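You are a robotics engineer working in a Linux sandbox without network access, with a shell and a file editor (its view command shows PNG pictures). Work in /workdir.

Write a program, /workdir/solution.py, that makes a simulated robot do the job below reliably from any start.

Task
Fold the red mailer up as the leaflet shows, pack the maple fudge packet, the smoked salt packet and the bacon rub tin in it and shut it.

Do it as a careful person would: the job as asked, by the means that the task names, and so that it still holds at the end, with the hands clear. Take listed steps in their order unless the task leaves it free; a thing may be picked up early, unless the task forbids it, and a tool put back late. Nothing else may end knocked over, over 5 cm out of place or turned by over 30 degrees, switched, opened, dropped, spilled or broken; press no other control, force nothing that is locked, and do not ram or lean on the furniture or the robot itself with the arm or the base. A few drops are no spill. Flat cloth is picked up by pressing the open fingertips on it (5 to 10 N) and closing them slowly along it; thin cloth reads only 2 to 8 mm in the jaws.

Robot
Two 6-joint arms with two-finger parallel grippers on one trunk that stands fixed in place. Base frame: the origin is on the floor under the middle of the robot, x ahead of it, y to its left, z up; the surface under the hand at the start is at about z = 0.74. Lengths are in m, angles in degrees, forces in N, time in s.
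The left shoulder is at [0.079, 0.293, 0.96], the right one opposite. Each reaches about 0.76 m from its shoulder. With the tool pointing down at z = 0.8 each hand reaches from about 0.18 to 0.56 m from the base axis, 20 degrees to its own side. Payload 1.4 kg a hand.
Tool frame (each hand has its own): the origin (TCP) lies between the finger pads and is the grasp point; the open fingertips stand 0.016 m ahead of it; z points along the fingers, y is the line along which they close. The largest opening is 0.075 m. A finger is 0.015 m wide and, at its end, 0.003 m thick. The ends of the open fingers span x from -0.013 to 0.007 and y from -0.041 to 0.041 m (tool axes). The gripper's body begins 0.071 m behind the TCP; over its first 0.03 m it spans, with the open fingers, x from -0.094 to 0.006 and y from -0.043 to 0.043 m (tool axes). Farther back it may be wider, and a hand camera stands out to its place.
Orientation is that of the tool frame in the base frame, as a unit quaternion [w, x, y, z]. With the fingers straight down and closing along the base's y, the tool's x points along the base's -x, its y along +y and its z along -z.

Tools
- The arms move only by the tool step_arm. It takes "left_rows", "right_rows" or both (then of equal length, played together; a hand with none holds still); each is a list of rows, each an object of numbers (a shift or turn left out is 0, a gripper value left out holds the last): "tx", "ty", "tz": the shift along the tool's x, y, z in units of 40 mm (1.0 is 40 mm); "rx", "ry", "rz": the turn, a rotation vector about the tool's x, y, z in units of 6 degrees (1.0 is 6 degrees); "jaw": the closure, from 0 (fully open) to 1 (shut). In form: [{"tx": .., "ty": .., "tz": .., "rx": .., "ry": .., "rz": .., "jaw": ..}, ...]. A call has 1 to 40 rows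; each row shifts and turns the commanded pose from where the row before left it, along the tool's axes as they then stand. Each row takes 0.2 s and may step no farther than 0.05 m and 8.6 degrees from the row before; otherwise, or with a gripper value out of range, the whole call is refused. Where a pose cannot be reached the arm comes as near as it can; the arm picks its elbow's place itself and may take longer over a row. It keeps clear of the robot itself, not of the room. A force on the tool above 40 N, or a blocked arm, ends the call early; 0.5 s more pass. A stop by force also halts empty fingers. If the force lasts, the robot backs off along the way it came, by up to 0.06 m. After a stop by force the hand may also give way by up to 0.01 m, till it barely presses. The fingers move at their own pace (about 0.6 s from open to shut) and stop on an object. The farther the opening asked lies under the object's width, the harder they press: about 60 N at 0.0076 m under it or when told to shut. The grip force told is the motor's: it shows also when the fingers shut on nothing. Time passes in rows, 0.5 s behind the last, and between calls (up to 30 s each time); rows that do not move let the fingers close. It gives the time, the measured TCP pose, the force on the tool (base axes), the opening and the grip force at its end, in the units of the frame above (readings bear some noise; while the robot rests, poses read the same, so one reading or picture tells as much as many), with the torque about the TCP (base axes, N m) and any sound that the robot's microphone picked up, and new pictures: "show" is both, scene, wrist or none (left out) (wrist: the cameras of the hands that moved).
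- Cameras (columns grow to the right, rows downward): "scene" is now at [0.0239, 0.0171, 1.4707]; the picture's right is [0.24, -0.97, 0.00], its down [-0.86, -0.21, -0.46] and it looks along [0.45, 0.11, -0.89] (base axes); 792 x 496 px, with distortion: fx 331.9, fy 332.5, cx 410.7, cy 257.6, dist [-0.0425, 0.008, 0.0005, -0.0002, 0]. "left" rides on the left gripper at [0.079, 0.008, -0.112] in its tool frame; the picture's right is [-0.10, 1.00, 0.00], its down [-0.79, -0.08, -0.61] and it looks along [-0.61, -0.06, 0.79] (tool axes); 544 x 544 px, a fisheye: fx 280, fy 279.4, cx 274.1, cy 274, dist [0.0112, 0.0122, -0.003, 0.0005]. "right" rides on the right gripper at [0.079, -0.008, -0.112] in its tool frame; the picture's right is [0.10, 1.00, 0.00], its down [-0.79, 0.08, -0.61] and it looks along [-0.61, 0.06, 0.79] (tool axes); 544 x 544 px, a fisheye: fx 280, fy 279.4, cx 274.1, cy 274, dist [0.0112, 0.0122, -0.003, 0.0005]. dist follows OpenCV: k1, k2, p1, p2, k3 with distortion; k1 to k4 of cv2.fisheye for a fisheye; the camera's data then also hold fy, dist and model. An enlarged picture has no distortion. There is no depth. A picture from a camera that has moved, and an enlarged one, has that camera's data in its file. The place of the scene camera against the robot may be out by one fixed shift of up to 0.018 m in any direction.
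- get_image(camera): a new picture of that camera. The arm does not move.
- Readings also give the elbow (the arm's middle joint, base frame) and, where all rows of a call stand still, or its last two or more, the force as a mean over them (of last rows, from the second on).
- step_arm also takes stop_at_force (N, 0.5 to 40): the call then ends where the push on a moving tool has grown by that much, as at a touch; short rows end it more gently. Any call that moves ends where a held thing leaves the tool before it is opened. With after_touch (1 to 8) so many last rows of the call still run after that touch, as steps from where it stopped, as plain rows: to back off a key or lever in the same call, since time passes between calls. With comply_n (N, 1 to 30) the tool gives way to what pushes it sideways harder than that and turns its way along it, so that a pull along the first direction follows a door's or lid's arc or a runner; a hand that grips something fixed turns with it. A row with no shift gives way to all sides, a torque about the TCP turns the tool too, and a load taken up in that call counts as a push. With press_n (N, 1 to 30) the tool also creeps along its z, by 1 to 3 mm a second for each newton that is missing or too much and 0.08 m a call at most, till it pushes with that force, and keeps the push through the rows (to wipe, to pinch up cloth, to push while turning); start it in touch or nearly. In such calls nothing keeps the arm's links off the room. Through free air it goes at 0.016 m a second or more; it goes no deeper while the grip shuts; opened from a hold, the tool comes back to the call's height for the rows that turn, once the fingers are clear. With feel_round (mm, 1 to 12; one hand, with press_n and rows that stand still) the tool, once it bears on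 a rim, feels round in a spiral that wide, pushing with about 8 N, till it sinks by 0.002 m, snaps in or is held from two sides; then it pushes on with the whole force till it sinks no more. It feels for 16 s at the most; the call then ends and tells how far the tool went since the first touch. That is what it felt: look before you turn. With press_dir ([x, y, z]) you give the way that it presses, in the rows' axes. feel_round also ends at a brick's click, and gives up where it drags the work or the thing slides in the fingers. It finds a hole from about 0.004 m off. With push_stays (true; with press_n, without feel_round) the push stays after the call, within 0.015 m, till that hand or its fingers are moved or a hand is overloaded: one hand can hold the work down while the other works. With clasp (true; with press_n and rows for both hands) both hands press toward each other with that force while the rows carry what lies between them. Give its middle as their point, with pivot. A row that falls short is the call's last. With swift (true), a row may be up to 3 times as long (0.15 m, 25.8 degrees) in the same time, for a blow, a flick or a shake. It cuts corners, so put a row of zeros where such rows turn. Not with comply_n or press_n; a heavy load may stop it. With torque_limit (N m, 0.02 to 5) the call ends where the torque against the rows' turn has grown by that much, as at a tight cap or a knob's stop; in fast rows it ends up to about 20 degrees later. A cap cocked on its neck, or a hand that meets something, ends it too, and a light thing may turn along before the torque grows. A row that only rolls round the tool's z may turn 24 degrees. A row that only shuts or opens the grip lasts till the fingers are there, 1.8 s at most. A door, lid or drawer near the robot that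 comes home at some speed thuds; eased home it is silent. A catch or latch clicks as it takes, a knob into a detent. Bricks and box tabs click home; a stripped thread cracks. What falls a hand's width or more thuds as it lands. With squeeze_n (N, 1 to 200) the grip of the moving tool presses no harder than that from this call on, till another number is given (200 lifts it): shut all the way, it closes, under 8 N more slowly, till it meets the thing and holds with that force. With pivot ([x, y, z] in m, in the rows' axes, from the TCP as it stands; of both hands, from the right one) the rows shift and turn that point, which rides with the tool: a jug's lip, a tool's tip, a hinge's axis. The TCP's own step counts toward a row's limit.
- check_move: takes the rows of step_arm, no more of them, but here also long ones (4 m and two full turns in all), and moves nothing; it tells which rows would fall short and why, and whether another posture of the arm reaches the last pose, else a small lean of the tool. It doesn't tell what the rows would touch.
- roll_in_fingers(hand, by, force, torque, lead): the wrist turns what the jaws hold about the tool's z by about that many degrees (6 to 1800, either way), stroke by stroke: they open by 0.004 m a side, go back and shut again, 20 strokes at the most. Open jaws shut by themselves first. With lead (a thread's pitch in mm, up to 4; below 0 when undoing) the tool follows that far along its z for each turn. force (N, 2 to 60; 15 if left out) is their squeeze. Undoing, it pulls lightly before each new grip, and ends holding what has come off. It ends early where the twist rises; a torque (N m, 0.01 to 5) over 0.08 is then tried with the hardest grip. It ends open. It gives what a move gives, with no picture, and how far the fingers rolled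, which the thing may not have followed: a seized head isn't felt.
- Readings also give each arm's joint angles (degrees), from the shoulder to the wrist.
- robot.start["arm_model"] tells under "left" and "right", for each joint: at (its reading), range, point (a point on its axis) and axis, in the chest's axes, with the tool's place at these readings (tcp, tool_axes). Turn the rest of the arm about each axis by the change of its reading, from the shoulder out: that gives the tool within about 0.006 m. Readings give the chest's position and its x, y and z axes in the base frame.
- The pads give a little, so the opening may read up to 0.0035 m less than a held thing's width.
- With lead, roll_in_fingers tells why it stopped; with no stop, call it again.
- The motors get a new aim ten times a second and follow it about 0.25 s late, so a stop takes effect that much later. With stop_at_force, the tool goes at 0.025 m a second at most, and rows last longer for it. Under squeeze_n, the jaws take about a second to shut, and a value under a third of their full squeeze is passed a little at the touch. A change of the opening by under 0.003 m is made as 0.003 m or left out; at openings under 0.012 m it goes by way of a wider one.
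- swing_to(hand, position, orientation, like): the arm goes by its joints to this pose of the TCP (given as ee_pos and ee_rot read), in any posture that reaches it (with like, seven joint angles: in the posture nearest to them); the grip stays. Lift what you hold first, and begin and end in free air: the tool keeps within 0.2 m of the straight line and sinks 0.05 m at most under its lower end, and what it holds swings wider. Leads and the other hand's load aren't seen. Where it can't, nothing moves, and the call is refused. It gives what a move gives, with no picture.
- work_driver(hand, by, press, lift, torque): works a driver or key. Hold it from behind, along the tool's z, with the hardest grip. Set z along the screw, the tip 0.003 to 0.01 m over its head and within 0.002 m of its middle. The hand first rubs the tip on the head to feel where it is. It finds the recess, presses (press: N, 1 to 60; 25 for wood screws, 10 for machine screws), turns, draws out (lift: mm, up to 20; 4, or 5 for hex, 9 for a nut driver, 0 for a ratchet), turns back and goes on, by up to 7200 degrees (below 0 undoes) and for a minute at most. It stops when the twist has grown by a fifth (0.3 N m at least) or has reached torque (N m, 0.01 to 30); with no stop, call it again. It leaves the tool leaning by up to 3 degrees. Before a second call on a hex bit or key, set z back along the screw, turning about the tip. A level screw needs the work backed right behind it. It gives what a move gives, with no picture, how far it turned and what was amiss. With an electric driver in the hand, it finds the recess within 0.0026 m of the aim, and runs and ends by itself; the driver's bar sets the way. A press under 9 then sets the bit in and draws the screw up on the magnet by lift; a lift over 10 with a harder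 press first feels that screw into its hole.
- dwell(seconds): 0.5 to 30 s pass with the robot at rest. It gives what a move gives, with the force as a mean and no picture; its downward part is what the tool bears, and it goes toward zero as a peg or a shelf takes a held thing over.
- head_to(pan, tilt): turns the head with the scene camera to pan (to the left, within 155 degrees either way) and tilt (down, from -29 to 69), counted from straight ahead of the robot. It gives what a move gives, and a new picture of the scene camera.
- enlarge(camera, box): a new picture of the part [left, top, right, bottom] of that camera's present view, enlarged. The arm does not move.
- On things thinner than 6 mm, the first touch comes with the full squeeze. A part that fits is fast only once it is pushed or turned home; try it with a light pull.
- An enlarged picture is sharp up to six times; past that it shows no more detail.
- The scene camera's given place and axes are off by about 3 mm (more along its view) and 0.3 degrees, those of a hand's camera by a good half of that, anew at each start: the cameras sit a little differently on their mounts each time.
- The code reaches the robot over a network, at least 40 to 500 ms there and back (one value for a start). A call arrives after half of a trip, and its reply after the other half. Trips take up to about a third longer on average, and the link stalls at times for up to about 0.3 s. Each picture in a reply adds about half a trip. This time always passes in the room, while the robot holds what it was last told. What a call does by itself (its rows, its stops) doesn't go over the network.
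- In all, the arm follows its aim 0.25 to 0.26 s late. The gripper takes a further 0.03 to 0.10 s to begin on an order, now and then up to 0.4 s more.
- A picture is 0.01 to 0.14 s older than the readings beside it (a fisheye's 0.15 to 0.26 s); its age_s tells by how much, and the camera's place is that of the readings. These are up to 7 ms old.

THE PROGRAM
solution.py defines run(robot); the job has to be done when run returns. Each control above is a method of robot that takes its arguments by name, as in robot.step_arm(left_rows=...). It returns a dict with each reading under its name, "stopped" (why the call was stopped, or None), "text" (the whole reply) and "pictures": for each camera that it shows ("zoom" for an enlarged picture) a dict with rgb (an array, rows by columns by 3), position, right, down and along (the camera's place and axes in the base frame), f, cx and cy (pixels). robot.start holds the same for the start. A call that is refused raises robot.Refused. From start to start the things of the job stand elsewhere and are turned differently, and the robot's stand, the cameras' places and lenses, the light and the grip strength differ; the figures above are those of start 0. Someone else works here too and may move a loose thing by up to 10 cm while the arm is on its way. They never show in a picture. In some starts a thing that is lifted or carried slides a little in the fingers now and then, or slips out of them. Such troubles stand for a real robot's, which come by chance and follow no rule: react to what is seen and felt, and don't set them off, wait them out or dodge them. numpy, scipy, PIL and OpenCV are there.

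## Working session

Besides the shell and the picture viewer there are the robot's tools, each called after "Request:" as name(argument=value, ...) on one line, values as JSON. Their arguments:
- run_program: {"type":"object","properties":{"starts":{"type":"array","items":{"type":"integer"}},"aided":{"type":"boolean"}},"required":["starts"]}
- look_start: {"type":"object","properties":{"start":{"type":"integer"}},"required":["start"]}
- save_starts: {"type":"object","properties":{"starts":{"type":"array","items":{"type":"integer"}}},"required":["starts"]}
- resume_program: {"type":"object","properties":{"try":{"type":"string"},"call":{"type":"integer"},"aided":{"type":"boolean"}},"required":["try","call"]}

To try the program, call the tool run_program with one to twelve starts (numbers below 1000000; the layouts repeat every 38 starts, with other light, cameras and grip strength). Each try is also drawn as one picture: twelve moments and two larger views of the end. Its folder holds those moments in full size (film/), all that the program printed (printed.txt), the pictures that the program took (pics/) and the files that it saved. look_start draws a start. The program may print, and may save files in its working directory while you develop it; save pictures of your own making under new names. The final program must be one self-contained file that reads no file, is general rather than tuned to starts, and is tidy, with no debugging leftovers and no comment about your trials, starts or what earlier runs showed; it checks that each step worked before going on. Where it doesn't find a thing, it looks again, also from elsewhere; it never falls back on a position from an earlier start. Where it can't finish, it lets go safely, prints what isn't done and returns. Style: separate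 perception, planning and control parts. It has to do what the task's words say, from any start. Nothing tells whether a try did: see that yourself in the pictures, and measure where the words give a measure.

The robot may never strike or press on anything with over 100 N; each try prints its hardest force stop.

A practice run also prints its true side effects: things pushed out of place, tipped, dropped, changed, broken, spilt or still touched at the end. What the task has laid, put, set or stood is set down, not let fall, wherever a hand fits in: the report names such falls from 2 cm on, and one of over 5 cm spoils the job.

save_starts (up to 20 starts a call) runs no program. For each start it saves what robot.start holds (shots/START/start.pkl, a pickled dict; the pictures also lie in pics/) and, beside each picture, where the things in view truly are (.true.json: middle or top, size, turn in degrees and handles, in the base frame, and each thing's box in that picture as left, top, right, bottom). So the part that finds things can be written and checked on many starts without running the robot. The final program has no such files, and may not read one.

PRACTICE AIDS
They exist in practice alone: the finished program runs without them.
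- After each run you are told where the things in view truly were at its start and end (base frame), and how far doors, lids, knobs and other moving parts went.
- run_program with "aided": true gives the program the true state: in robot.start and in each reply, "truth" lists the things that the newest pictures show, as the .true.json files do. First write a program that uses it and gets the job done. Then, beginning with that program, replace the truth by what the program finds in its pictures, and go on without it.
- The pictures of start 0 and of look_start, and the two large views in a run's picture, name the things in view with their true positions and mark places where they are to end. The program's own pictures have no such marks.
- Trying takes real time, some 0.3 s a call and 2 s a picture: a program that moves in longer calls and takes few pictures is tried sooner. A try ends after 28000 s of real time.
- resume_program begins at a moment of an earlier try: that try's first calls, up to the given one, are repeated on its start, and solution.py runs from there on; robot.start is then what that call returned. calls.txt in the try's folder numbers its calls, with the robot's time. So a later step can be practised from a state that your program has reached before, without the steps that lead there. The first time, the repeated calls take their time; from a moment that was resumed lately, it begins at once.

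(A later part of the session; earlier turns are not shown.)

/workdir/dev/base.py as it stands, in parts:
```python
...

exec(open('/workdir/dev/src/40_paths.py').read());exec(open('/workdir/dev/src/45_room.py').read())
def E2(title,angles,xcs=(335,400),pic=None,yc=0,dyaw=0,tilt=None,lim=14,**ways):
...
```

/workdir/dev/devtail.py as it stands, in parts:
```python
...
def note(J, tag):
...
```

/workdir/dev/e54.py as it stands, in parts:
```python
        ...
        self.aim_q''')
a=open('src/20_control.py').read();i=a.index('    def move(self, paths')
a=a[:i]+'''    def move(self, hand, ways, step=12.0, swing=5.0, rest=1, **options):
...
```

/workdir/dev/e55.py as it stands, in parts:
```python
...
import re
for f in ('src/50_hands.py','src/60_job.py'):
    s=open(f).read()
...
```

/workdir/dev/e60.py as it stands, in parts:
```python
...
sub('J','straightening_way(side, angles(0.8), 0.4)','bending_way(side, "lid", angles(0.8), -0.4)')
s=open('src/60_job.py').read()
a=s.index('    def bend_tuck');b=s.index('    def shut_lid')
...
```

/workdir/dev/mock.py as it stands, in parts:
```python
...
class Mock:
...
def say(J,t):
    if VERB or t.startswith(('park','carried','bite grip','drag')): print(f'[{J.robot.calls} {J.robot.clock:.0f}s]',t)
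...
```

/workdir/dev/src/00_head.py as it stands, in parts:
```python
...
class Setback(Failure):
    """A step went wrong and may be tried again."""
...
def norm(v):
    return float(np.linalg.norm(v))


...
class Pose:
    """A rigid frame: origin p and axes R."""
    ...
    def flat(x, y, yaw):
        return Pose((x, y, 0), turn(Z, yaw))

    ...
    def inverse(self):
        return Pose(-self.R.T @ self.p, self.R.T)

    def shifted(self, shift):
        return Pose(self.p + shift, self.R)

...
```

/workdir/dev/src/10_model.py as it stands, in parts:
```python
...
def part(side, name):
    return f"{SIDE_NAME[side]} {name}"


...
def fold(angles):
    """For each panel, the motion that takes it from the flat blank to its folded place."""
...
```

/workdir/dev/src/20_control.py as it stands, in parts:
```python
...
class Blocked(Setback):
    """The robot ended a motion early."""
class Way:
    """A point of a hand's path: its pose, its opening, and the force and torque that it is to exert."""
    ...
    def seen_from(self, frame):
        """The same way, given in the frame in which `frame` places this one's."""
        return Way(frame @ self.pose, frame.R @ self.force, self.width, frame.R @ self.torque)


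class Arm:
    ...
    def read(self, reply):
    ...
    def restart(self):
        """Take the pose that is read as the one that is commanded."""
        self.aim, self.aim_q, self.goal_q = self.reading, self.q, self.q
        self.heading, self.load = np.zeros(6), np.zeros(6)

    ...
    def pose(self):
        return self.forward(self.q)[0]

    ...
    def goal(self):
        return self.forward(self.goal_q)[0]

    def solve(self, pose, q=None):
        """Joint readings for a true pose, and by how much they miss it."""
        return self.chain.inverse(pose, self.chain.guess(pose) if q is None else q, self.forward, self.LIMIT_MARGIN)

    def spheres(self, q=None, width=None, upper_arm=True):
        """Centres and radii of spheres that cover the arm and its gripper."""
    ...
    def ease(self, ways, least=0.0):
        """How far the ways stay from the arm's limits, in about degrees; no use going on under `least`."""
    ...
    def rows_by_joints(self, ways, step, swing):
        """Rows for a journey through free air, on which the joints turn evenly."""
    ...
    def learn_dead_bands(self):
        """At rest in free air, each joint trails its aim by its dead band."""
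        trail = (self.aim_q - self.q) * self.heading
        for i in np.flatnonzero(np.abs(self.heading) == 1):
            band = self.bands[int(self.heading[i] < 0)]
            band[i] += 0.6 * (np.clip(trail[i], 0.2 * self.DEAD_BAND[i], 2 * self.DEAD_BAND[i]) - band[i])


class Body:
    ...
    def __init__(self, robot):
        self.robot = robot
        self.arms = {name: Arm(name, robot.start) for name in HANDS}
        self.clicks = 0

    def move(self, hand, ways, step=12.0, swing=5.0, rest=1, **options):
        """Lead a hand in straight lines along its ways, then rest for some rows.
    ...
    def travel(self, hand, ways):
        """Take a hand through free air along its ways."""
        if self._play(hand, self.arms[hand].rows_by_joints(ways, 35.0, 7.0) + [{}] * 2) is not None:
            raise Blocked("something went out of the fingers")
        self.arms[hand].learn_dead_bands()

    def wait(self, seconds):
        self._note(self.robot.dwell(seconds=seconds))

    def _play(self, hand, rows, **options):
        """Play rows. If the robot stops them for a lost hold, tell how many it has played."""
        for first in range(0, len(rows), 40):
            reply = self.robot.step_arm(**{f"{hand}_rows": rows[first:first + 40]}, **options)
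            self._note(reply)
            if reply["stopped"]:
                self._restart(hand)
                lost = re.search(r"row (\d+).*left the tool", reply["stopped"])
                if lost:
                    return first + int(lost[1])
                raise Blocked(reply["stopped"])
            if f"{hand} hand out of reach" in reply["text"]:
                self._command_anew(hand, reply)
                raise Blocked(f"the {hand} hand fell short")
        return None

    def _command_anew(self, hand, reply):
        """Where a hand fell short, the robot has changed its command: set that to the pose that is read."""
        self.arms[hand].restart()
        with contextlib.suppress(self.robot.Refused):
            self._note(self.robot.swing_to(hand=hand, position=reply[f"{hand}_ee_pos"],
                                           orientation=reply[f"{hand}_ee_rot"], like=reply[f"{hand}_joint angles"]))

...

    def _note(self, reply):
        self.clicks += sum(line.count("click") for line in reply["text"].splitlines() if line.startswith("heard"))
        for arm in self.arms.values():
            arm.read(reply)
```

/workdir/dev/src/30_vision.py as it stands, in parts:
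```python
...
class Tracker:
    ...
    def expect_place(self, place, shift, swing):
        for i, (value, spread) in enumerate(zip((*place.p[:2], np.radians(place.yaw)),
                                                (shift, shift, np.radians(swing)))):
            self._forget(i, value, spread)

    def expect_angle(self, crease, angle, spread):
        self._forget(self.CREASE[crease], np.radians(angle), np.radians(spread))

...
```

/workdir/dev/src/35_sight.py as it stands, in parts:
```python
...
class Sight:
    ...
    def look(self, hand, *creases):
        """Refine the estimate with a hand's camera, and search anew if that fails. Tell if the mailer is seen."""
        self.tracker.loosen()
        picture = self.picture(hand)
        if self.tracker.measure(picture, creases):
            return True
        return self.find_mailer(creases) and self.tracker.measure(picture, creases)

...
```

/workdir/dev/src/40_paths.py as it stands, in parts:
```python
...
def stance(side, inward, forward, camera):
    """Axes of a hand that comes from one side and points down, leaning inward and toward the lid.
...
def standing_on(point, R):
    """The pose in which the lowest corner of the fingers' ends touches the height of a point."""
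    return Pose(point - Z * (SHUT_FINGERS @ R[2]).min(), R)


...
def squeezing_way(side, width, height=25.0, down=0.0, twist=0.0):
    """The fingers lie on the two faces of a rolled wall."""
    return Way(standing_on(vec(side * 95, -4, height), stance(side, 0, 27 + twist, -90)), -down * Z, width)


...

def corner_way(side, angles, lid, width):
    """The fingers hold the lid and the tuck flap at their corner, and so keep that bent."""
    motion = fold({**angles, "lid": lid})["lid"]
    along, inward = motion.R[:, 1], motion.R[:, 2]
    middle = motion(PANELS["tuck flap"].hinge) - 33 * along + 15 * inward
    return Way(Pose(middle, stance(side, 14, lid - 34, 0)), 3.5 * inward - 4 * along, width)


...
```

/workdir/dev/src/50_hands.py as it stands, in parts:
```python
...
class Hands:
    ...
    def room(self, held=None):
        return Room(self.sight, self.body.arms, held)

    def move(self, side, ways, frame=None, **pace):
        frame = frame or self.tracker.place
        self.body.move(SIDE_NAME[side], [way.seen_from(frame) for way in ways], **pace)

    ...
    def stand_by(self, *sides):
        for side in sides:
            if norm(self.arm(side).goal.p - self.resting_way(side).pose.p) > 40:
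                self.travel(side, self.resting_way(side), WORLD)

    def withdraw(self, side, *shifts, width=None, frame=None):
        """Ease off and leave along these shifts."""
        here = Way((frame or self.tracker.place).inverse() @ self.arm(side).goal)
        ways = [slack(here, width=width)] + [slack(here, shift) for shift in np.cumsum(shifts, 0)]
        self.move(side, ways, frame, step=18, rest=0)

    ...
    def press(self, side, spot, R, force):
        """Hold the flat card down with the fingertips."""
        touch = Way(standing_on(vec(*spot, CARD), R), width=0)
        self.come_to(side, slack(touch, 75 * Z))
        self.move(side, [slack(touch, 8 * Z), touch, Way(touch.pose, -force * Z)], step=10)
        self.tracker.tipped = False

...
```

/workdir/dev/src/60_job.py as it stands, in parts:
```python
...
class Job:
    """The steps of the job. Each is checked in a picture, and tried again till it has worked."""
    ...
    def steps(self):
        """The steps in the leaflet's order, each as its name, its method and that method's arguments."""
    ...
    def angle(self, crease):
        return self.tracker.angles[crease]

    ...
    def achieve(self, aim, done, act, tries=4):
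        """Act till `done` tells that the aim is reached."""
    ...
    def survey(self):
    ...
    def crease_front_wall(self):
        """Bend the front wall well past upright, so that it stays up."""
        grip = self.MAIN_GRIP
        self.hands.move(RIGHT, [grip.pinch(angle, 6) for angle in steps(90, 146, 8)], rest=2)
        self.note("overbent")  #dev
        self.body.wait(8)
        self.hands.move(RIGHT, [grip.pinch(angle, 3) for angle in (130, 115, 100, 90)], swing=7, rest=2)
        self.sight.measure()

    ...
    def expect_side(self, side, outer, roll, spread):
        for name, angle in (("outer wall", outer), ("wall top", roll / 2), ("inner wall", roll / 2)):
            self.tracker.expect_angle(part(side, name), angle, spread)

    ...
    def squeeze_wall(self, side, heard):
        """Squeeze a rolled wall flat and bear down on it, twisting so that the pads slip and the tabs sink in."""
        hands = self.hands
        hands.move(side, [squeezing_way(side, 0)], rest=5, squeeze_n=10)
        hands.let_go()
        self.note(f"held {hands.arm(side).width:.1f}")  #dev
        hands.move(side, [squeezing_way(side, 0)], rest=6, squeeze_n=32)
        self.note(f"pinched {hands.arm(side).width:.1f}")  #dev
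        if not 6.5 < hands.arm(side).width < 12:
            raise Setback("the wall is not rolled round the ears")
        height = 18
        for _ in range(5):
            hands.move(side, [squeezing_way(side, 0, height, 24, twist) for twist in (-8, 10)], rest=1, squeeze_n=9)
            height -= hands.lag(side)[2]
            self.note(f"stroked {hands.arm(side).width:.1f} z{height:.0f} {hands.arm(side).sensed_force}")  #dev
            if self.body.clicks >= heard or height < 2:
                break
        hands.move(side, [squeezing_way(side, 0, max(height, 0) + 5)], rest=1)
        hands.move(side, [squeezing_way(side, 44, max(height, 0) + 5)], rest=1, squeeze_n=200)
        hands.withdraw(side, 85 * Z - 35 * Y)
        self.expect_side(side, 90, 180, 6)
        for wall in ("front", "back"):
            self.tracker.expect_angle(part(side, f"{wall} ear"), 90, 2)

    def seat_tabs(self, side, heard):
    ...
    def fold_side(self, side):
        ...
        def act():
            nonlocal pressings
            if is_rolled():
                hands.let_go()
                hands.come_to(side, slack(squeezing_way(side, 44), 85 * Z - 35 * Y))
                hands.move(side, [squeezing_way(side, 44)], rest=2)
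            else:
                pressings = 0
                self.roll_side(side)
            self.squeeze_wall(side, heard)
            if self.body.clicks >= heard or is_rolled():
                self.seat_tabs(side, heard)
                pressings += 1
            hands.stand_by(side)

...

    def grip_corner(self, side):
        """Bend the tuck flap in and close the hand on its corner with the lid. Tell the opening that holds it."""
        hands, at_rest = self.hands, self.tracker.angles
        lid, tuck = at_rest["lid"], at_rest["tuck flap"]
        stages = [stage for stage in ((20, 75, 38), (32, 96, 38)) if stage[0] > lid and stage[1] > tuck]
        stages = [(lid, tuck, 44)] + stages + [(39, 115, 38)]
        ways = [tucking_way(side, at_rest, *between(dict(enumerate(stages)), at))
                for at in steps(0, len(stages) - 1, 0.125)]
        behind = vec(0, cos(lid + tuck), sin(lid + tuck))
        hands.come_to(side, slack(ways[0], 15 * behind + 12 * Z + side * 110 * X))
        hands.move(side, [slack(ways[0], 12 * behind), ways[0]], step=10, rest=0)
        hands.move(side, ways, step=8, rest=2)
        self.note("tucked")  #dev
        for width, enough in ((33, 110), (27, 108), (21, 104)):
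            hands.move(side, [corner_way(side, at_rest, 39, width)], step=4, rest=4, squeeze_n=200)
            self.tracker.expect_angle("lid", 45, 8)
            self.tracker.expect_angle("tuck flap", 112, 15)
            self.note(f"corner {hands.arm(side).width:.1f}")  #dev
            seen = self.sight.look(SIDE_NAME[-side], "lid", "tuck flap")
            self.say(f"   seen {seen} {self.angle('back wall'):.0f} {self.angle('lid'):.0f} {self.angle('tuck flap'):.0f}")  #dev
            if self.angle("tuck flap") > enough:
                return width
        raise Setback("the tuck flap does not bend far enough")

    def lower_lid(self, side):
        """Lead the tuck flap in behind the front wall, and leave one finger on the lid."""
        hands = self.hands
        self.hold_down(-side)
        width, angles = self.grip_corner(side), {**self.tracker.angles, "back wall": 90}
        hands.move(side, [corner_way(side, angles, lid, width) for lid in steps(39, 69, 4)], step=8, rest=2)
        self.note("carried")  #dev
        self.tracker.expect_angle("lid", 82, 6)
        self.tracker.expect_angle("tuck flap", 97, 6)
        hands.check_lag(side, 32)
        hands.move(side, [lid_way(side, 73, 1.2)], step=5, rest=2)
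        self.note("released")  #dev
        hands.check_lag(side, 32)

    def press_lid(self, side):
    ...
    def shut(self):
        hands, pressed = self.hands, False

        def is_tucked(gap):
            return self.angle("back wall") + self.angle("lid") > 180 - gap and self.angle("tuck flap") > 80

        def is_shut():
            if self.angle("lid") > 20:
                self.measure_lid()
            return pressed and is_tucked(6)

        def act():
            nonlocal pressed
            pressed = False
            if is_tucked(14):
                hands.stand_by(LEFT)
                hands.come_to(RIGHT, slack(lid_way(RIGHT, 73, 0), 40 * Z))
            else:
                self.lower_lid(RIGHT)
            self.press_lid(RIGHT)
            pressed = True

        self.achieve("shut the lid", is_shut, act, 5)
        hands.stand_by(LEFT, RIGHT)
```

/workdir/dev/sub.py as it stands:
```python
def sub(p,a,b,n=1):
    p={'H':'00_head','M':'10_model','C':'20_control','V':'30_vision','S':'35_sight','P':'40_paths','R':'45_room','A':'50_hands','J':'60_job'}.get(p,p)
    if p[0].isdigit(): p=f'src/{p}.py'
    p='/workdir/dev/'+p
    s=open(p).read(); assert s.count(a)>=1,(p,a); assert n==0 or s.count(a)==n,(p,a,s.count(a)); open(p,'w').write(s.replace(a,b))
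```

```bash
cd /workdir/dev; ./bk.sh >/dev/null 2>&1; cat > ed4.py <<'EOF'
from sub import sub
sub('C','''        self.clicks = 0

''','''        self.reply, self.clicks = robot.start, 0

''') if False else None
import re,glob
def edit(path,old,new):
    s=open(path).read(); assert s.count(old)==1,(path,old,s.count(old)); open(path,'w').write(s.replace(old,new))
C,J,P,A='src/20_control.py','src/60_job.py','src/40_paths.py','src/50_hands.py'
edit(C,'''        self.clicks = 0
''','''        self.reply, self.clicks = robot.start, 0
''')
edit(C,'''        """Take a hand through free air along its ways."""
        if self._play(hand, self.arms[hand].rows_by_joints(ways, 35.0, 7.0) + [{}] * 2) is not None:
            raise Blocked("something went out of the fingers")
        self.arms[hand].learn_dead_bands()
''','''        """Take a hand through free air along its ways, and make up for it if it ends off the last."""
        arm = self.arms[hand]
        for _ in range(2):
            if self._play(hand, arm.rows_by_joints(ways, 35.0, 7.0) + [{}] * 2) is not None:
                raise Blocked("something went out of the fingers")
            arm.learn_dead_bands()
            if norm(arm.goal.p - arm.pose.p) < 11:
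                return
            print('   OFF', hand, arm.goal.p - arm.pose.p)  #dev
            self._command_anew(hand)
            ways = ways[-1:]
''')
edit(C,'''                    return first + int(lost[1])
                raise Blocked(reply["stopped"])
            if f"{hand} hand out of reach" in reply["text"]:
                self._command_anew(hand, reply)
''','''                    return first + int(lost[1])
                self._command_anew(hand)
                raise Blocked(reply["stopped"])
            if f"{hand} hand out of reach" in reply["text"]:
                self._command_anew(hand)
''')
edit(C,'''    def _command_anew(self, hand, reply):
        """Where a hand fell short, the robot has changed its command: set that to the pose that is read."""
        self.arms[hand].restart()
''','''    def _command_anew(self, hand):
        """Set a hand's command to the pose that is read, for the robot changes it when it ends a motion early."""
        reply = self.reply
        self.arms[hand].restart()
''')
edit(C,'''    def _note(self, reply):
''','''    def _note(self, reply):
        self.reply = reply
''')
edit(J,'''        hands.move(side, [squeezing_way(side, 0, max(height, 0) + 5)], rest=1)
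        hands.move(side, [squeezing_way(side, 44, max(height, 0) + 5)], rest=1, squeeze_n=200)
        hands.withdraw(side, 85 * Z - 35 * Y)
        self.expect_side(side, 90, 180, 6)
        for wall in ("front", "back"):
            self.tracker.expect_angle(part(side, f"{wall} ear"), 90, 2)
''','''        self.leave_wall(side, max(height, 0) + 5)

    def leave_wall(self, side, height):
        """Let go of a rolled wall. The other hand holds the bottom, as a wall that springs open clings to the hand."""
        hands = self.hands
        self.expect_side(side, 90, 180, 6)
        for wall in ("front", "back"):
            self.tracker.expect_angle(part(side, f"{wall} ear"), 90, 2)
        hands.move(side, [squeezing_way(side, 0, height)], rest=1)
        hands.press(-side, (-side * 35, -4), stance(-side, 15, 15, 0), 8)
        self.note("bottom held")  #dev
        hands.move(side, [squeezing_way(side, 44, height)], rest=1, squeeze_n=200)
        hands.withdraw(side, 85 * Z - 35 * Y)
        hands.withdraw(-side, 85 * Z - 15 * Y)
        hands.stand_by(-side)
        self.expect_side(side, 90, 180, 6)
''')
edit(P,'''def corner_way(side, angles, lid, width):
    """The fingers hold the lid and the tuck flap at their corner, and so keep that bent."""''','''def corner_way(side, angles, lid, width, depth):
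    """The fingers hold the lid and the tuck flap at their corner, and so keep that bent."""''')
edit(P,'- 33 * along + 15 * inward','- depth * along + 15 * inward')
edit(J,'''    def grip_corner(self, side):
        """Bend the tuck flap in and close the hand on its corner with the lid. Tell the opening that holds it."""
        hands, at_rest = self.hands, self.tracker.angles
''','''    def draw_tuck_in(self, side):
        """Bend the tuck flap in with one finger, so that its corner with the lid comes into the open hand."""
        hands, at_rest = self.hands, self.tracker.angles
''')
edit(J,'''        for width, enough in ((33, 110), (27, 108), (21, 104)):
            hands.move(side, [corner_way(side, at_rest, 39, width)], step=4, rest=4, squeeze_n=200)
            self.tracker.expect_angle("lid", 45, 8)
            self.tracker.expect_angle("tuck flap", 112, 15)
            self.note(f"corner {hands.arm(side).width:.1f}")  #dev
            seen = self.sight.look(SIDE_NAME[-side], "lid", "tuck flap")
            self.say(f"   seen {seen} {self.angle('back wall'):.0f} {self.angle('lid'):.0f} {self.angle('tuck flap'):.0f}")  #dev
            if self.angle("tuck flap") > enough:
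                return width
        raise Setback("the tuck flap does not bend far enough")
''','''
    def grip_corner(self, side):
        """Close the hand on the corner of lid and tuck flap. Tell the opening and the depth that hold it.

        The flap has to be bent enough to pass the front wall, but has to keep the spring that holds the lid shut.
        """
        angles = self.tracker.angles

        def bend_with(*grips):
            self.hands.move(side, [corner_way(side, angles, 39, *grip) for grip in grips], step=4, rest=4, squeeze_n=200)
            self.tracker.expect_angle("lid", 45, 8)
            self.tracker.expect_angle("tuck flap", 112, 15)
            self.note(f"corner {self.hands.arm(side).width:.1f} {grips[-1][1]:.0f}")  #dev
            seen = self.sight.look(SIDE_NAME[-side], "lid", "tuck flap")
            self.say(f"   seen {seen} {self.angle('back wall'):.0f} {self.angle('lid'):.0f} {self.angle('tuck flap'):.0f}")  #dev
            return self.angle("tuck flap")

        depth = np.interp(bend_with((42, 33)), [112, 132], [33, 22])
        for before, width, enough in ((42, 33, 110), (33, 27, 108), (27, 21, 104)):
            if bend_with((before, depth), (width, depth)) > enough:
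                return width, depth
        raise Setback("the tuck flap does not bend far enough")
''')
edit(J,'''        width, angles = self.grip_corner(side), {**self.tracker.angles, "back wall": 90}
        hands.move(side, [corner_way(side, angles, lid, width) for lid in steps(39, 69, 4)], step=8, rest=2)
''','''        self.draw_tuck_in(side)
        grip, angles = self.grip_corner(side), {**self.tracker.angles, "back wall": 90}
        hands.move(side, [corner_way(side, angles, lid, *grip) for lid in steps(39, 69, 4)], step=8, rest=2)
''')
edit(J,'''        self.body.wait(8)
        for name in ("lid", "tuck flap"):''','''        self.body.wait(15)
        for name in ("lid", "tuck flap"):''')
edit(J,'''        hands, pressed = self.hands, False
''','''        """Shut the lid and press it twice, which takes the spring out of its crease."""
        hands, pressings = self.hands, 0
''')
edit(J,'''            return pressed and is_tucked(6)
''','''            return pressings >= 2 and is_tucked(6)
''')
edit(J,'''            nonlocal pressed
            pressed = False
            if is_tucked(14):''','''            nonlocal pressings
            if is_tucked(14):''')
edit(J,'''            else:
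                self.lower_lid(RIGHT)
            self.press_lid(RIGHT)
            pressed = True

        self.achieve("shut the lid", is_shut, act, 5)''','''            else:
                pressings = 0
                self.lower_lid(RIGHT)
            self.press_lid(RIGHT)
            pressings += 1

        self.achieve("shut the lid", is_shut, act, 6)''')
EOF
python ed4.py && sed -i 's/"back wall":90},lidplan,width)/X/' j5.py; awk 'length>120 && !/#dev$/ {print FILENAME": "FNR}' src/*.py
cat > j6.py <<'EOF'
import sys; sys.argv=['x']
exec(open('mock.py').read())
from scipy.optimize import fsolve
A={**{c:0 for c in CREASES},'back wall':90}
def state(width,depth,dy,dz):
    P=corner_way(RIGHT,A,39,width,depth).pose.shifted(vec(0,dy,dz))
    s=np.sign(P.R[1,1]); far=P(vec(0,s*width/2,0)); near=P(vec(0,-s*width/2,0))
    def f(v):
        m=fold({**A,'lid':v[0],'tuck flap':v[1]}); return [m['lid'].inverse()(far)[2],m['tuck flap'].inverse()(near)[2]]
    v=fsolve(f,[45,115]); m=fold({**A,'lid':v[0],'tuck flap':v[1]})
    return v[0],v[1],m['tuck flap'].inverse()(near)[1]-PANELS['tuck flap'].hinge[1]
for dy,dz in ((-15,5),(-15,-2),(-10,0),(-10,-6),(-8,3),(0,0),(0,-8),(10,3),(10,-8)):
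    a=state(42,33,dy,dz); d=np.interp(a[1],[112,132],[33,22]); print((dy,dz),vec(*a),round(d),[vec(*state(w,d,dy,dz)) for w in (33,27)])
# clearance of the hand that holds the bottom
J=Job(Mock('0')); J.survey(); t=J.tracker; t.expect_place(Pose.flat(400,0,-90),1,1); h=J.hands
for c in CREASES: t.expect_angle(c,0 if 'lid' in c or 'tuck' in c else 90,1)
J.sight.items={}
for side in (RIGHT,LEFT):
  for dx,dy in ((0,0),(-20,20),(20,-20)):
    t.expect_place(Pose.flat(400+dx,dy,-90),1,1)
    a,b=h.arm(side),h.arm(-side); a.q=a.solve(squeezing_way(side,44,5).seen_from(t.place).pose)[0]; a.width=44
    out=[]
    for z in (75,30,0):
        w=Way(standing_on(vec(-side*35,-4,CARD+z),stance(-side,15,15,0)),-8*Z,0).seen_from(t.place); q=b.solve(w.pose)[0]
        c,r=b.spheres(q,0); c2,r2=a.spheres(); R=h.room(); d=R.points.query(c)[0]-r
        out.append((round(b.ease([w])),round((np.linalg.norm(c[:,None]-c2,axis=2)-r2-r[:,None]).min()),round(d[c[:,2]>25].min())))
    print(side,dx,dy,out)
EOF
python j6.py; python mock.py 0 11 33 | cut -c1-150
```

```text
src/60_job.py: 618
(-15, 5) [ 44. 101.  31.] 33 [array([ 47., 108.,  24.]), array([ 48., 117.,  20.])]
(-15, -2) [ 48. 106.  30.] 33 [array([ 51., 117.,  24.]), array([ 52., 127.,  20.])]
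(-10, 0) [ 44. 113.  33.] 33 [array([ 47., 122.,  26.]), array([ 49., 132.,  23.])]
(-10, -6) [ 48. 118.  32.] 30 [array([ 50., 124.,  25.]), array([ 52., 134.,  22.])]
(-8, 3) [ 42. 113.  34.] 32 [array([ 44., 121.,  27.]), array([ 46., 130.,  24.])]
(0, 0) [ 38. 125.  40.] 26 [array([ 41., 125.,  30.]), array([ 43., 133.,  26.])]
(0, -8) [ 43. 130.  40.] 23 [array([ 45., 128.,  29.]), array([ 47., 137.,  26.])]
(10, 3) [ 29. 131.  48.] 23 [array([ 34., 127.,  34.]), array([ 36., 135.,  30.])]
(10, -8) [ 35. 137.  50.] 22 [array([ 39., 136.,  36.]), array([ 41., 144.,  33.])]
1 0 0 [(30, -10, 38), (30, -18, 21), (30, -23, 7)]
1 -20 20 [(30, -15, 38), (30, -21, 21), (28, -27, 7)]
1 20 -20 [(30, -5, 38), (30, -14, 21), (30, -18, 7)]
-1 0 0 [(30, -10, 38), (30, -17, 21), (30, -22, 7)]
-1 -20 20 [(30, -9, 38), (30, -19, 21), (30, -24, 7)]
-1 20 -20 [(30, -11, 38), (30, -15, 18), (30, -20, 7)]
#### 0
[2 7s] park maple fudge packet [357. 304.   0.] 168 -> [428. 352.   0.] 180
[11 26s] park smoked salt packet [566. 141.   0.] 49 -> [524. 388.   0.] 90
   journey left 1 -2 [23. 23.]
[20 50s] park bacon rub tin [ 506. -276.    0.] 109 -> [ 428. -356.    0.] 180
   journey right 1 -2 [23. 23.]
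[29 75s] bite grip -1 70 ease -5 R[-10.   0.  -3.]
[29 75s] drag None by [54. 10.  0.]
[33 90s] bite grip -1 32 ease 11 R[-10.   0.  -3.]
[61 177s] carried 1 32 5 to [400.   0.   0.] -112
   journey right 1 -3 [170.  42.]
[99 328s] carried 1 50 4 to [400.   0.   0.] -90
   journey left 1 -9 [170.  45.]
   journey left 2 -2 [21. 19.]
   journey left 1 -6 [ 42. 170.]
   journey right 2 -2 [21. 20.]
   journey right 1 -5 [ 42. 170.]
   journey left 2 -2 [21. 17.]
   journey left 1 -1 [ 43. 170.]
   journey left 1 -1 [170.  12.]
   journey left 1 -2 [ 26. 170.]
   hold_down [0. 0. 0.]
end 307 calls 966s cpu 13
#### 11
[2 7s] drag maple fudge packet by [-11.  89.   0.]
[6 25s] park smoked salt packet [545. 285.   0.] 72 -> [572. 328.   0.] 90
[15 46s] park bacon rub tin [ 229. -168.    0.] 146 -> [ 368. -356.    0.] 140
   journey right 1 -2 [23. 23.]
   journey right 2 -6 [31. 91.]
[24 68s] bite grip 1 -32 ease 16 R[10.  0. -3.]
   journey right 1 0 [90. 89.]
   journey right 1 -2 [62. 90.]
[52 158s] carried 1 32 6 to [400.   0.   0.] -112
   journey right 1 0 [ 92. -36.]
   journey right 1 2 [-29.  92.]
   journey right 1 3 [ 92. -32.]
   journey right 2 -15 [49. 92.]
   journey right 1 -3 [91. 42.]
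[90 312s] carried 1 50 4 to [410.   0.   0.] -90
   journey left 1 -10 [170.  45.]
   journey right 1 3 [ 92. -36.]
   journey right 2 0 [ 92. -28.]
   journey right 1 1 [-26.  92.]
   journey right 1 0 [ 92. -22.]
[208 656s] park maple fudge packet [633. 167.   0.] 46 -> [500. 256.   0.] 0
   journey left 1 -2 [170.  22.]
   journey left 2 -1 [16. 16.]
   journey left 2 -2 [21. 19.]
   journey left 1 -8 [ 42. 170.]
   journey right 1 -4 [90. 29.]
   journey right 2 -2 [21. 20.]
   journey right 1 -7 [42. 92.]
   journey left 2 -2 [21. 17.]
   journey left 1 -4 [ 43. 170.]
   journey left 1 -2 [170.  12.]
   journey right 2 -2 [ 92. -19.]
   journey right 1 -14 [56. 92.]
   journey left 1 -2 [ 26. 170.]
   hold_down [ 0.  0. -0.]
   journey right 2 -2 [ 92. -30.]
   journey right 2 -2 [24. 92.]
   journey right 1 -3 [92. 41.]
end 307 calls 986s cpu 28
#### 33
[2 7s] park bacon rub tin [ 234. -137.    0.] -131 -> [ 428. -356.    0.] -155
   journey right 1 -2 [23. 23.]
[11 29s] bite grip -1 70 ease 17 R[-10.   0.   0.]
[39 123s] carried 1 32 11 to [390.   0.   0.] -112
   journey left 1 -15 [170.  51.]
   journey left 1 0 [ 34. 170.]
   journey left 1 -2 [170.  26.]
   journey right 1 -1 [170.  42.]
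[77 274s] carried 1 50 4 to [400.   0.   0.] -90
   journey left 1 -9 [170.  45.]
[195 615s] park maple fudge packet [298. 349.   0.] -15 -> [404. 280.   0.] 0
   journey left 2 -2 [21. 19.]
   journey left 1 -6 [ 42. 170.]
   journey right 2 -2 [21. 20.]
   journey right 1 -5 [ 42. 170.]
   journey left 2 -2 [21. 17.]
   journey left 1 -1 [ 43. 170.]
   journey left 1 -1 [170.  12.]
   journey left 1 -2 [ 26. 170.]
   hold_down [-0. -0.  0.]
end 294 calls 929s cpu 10
```

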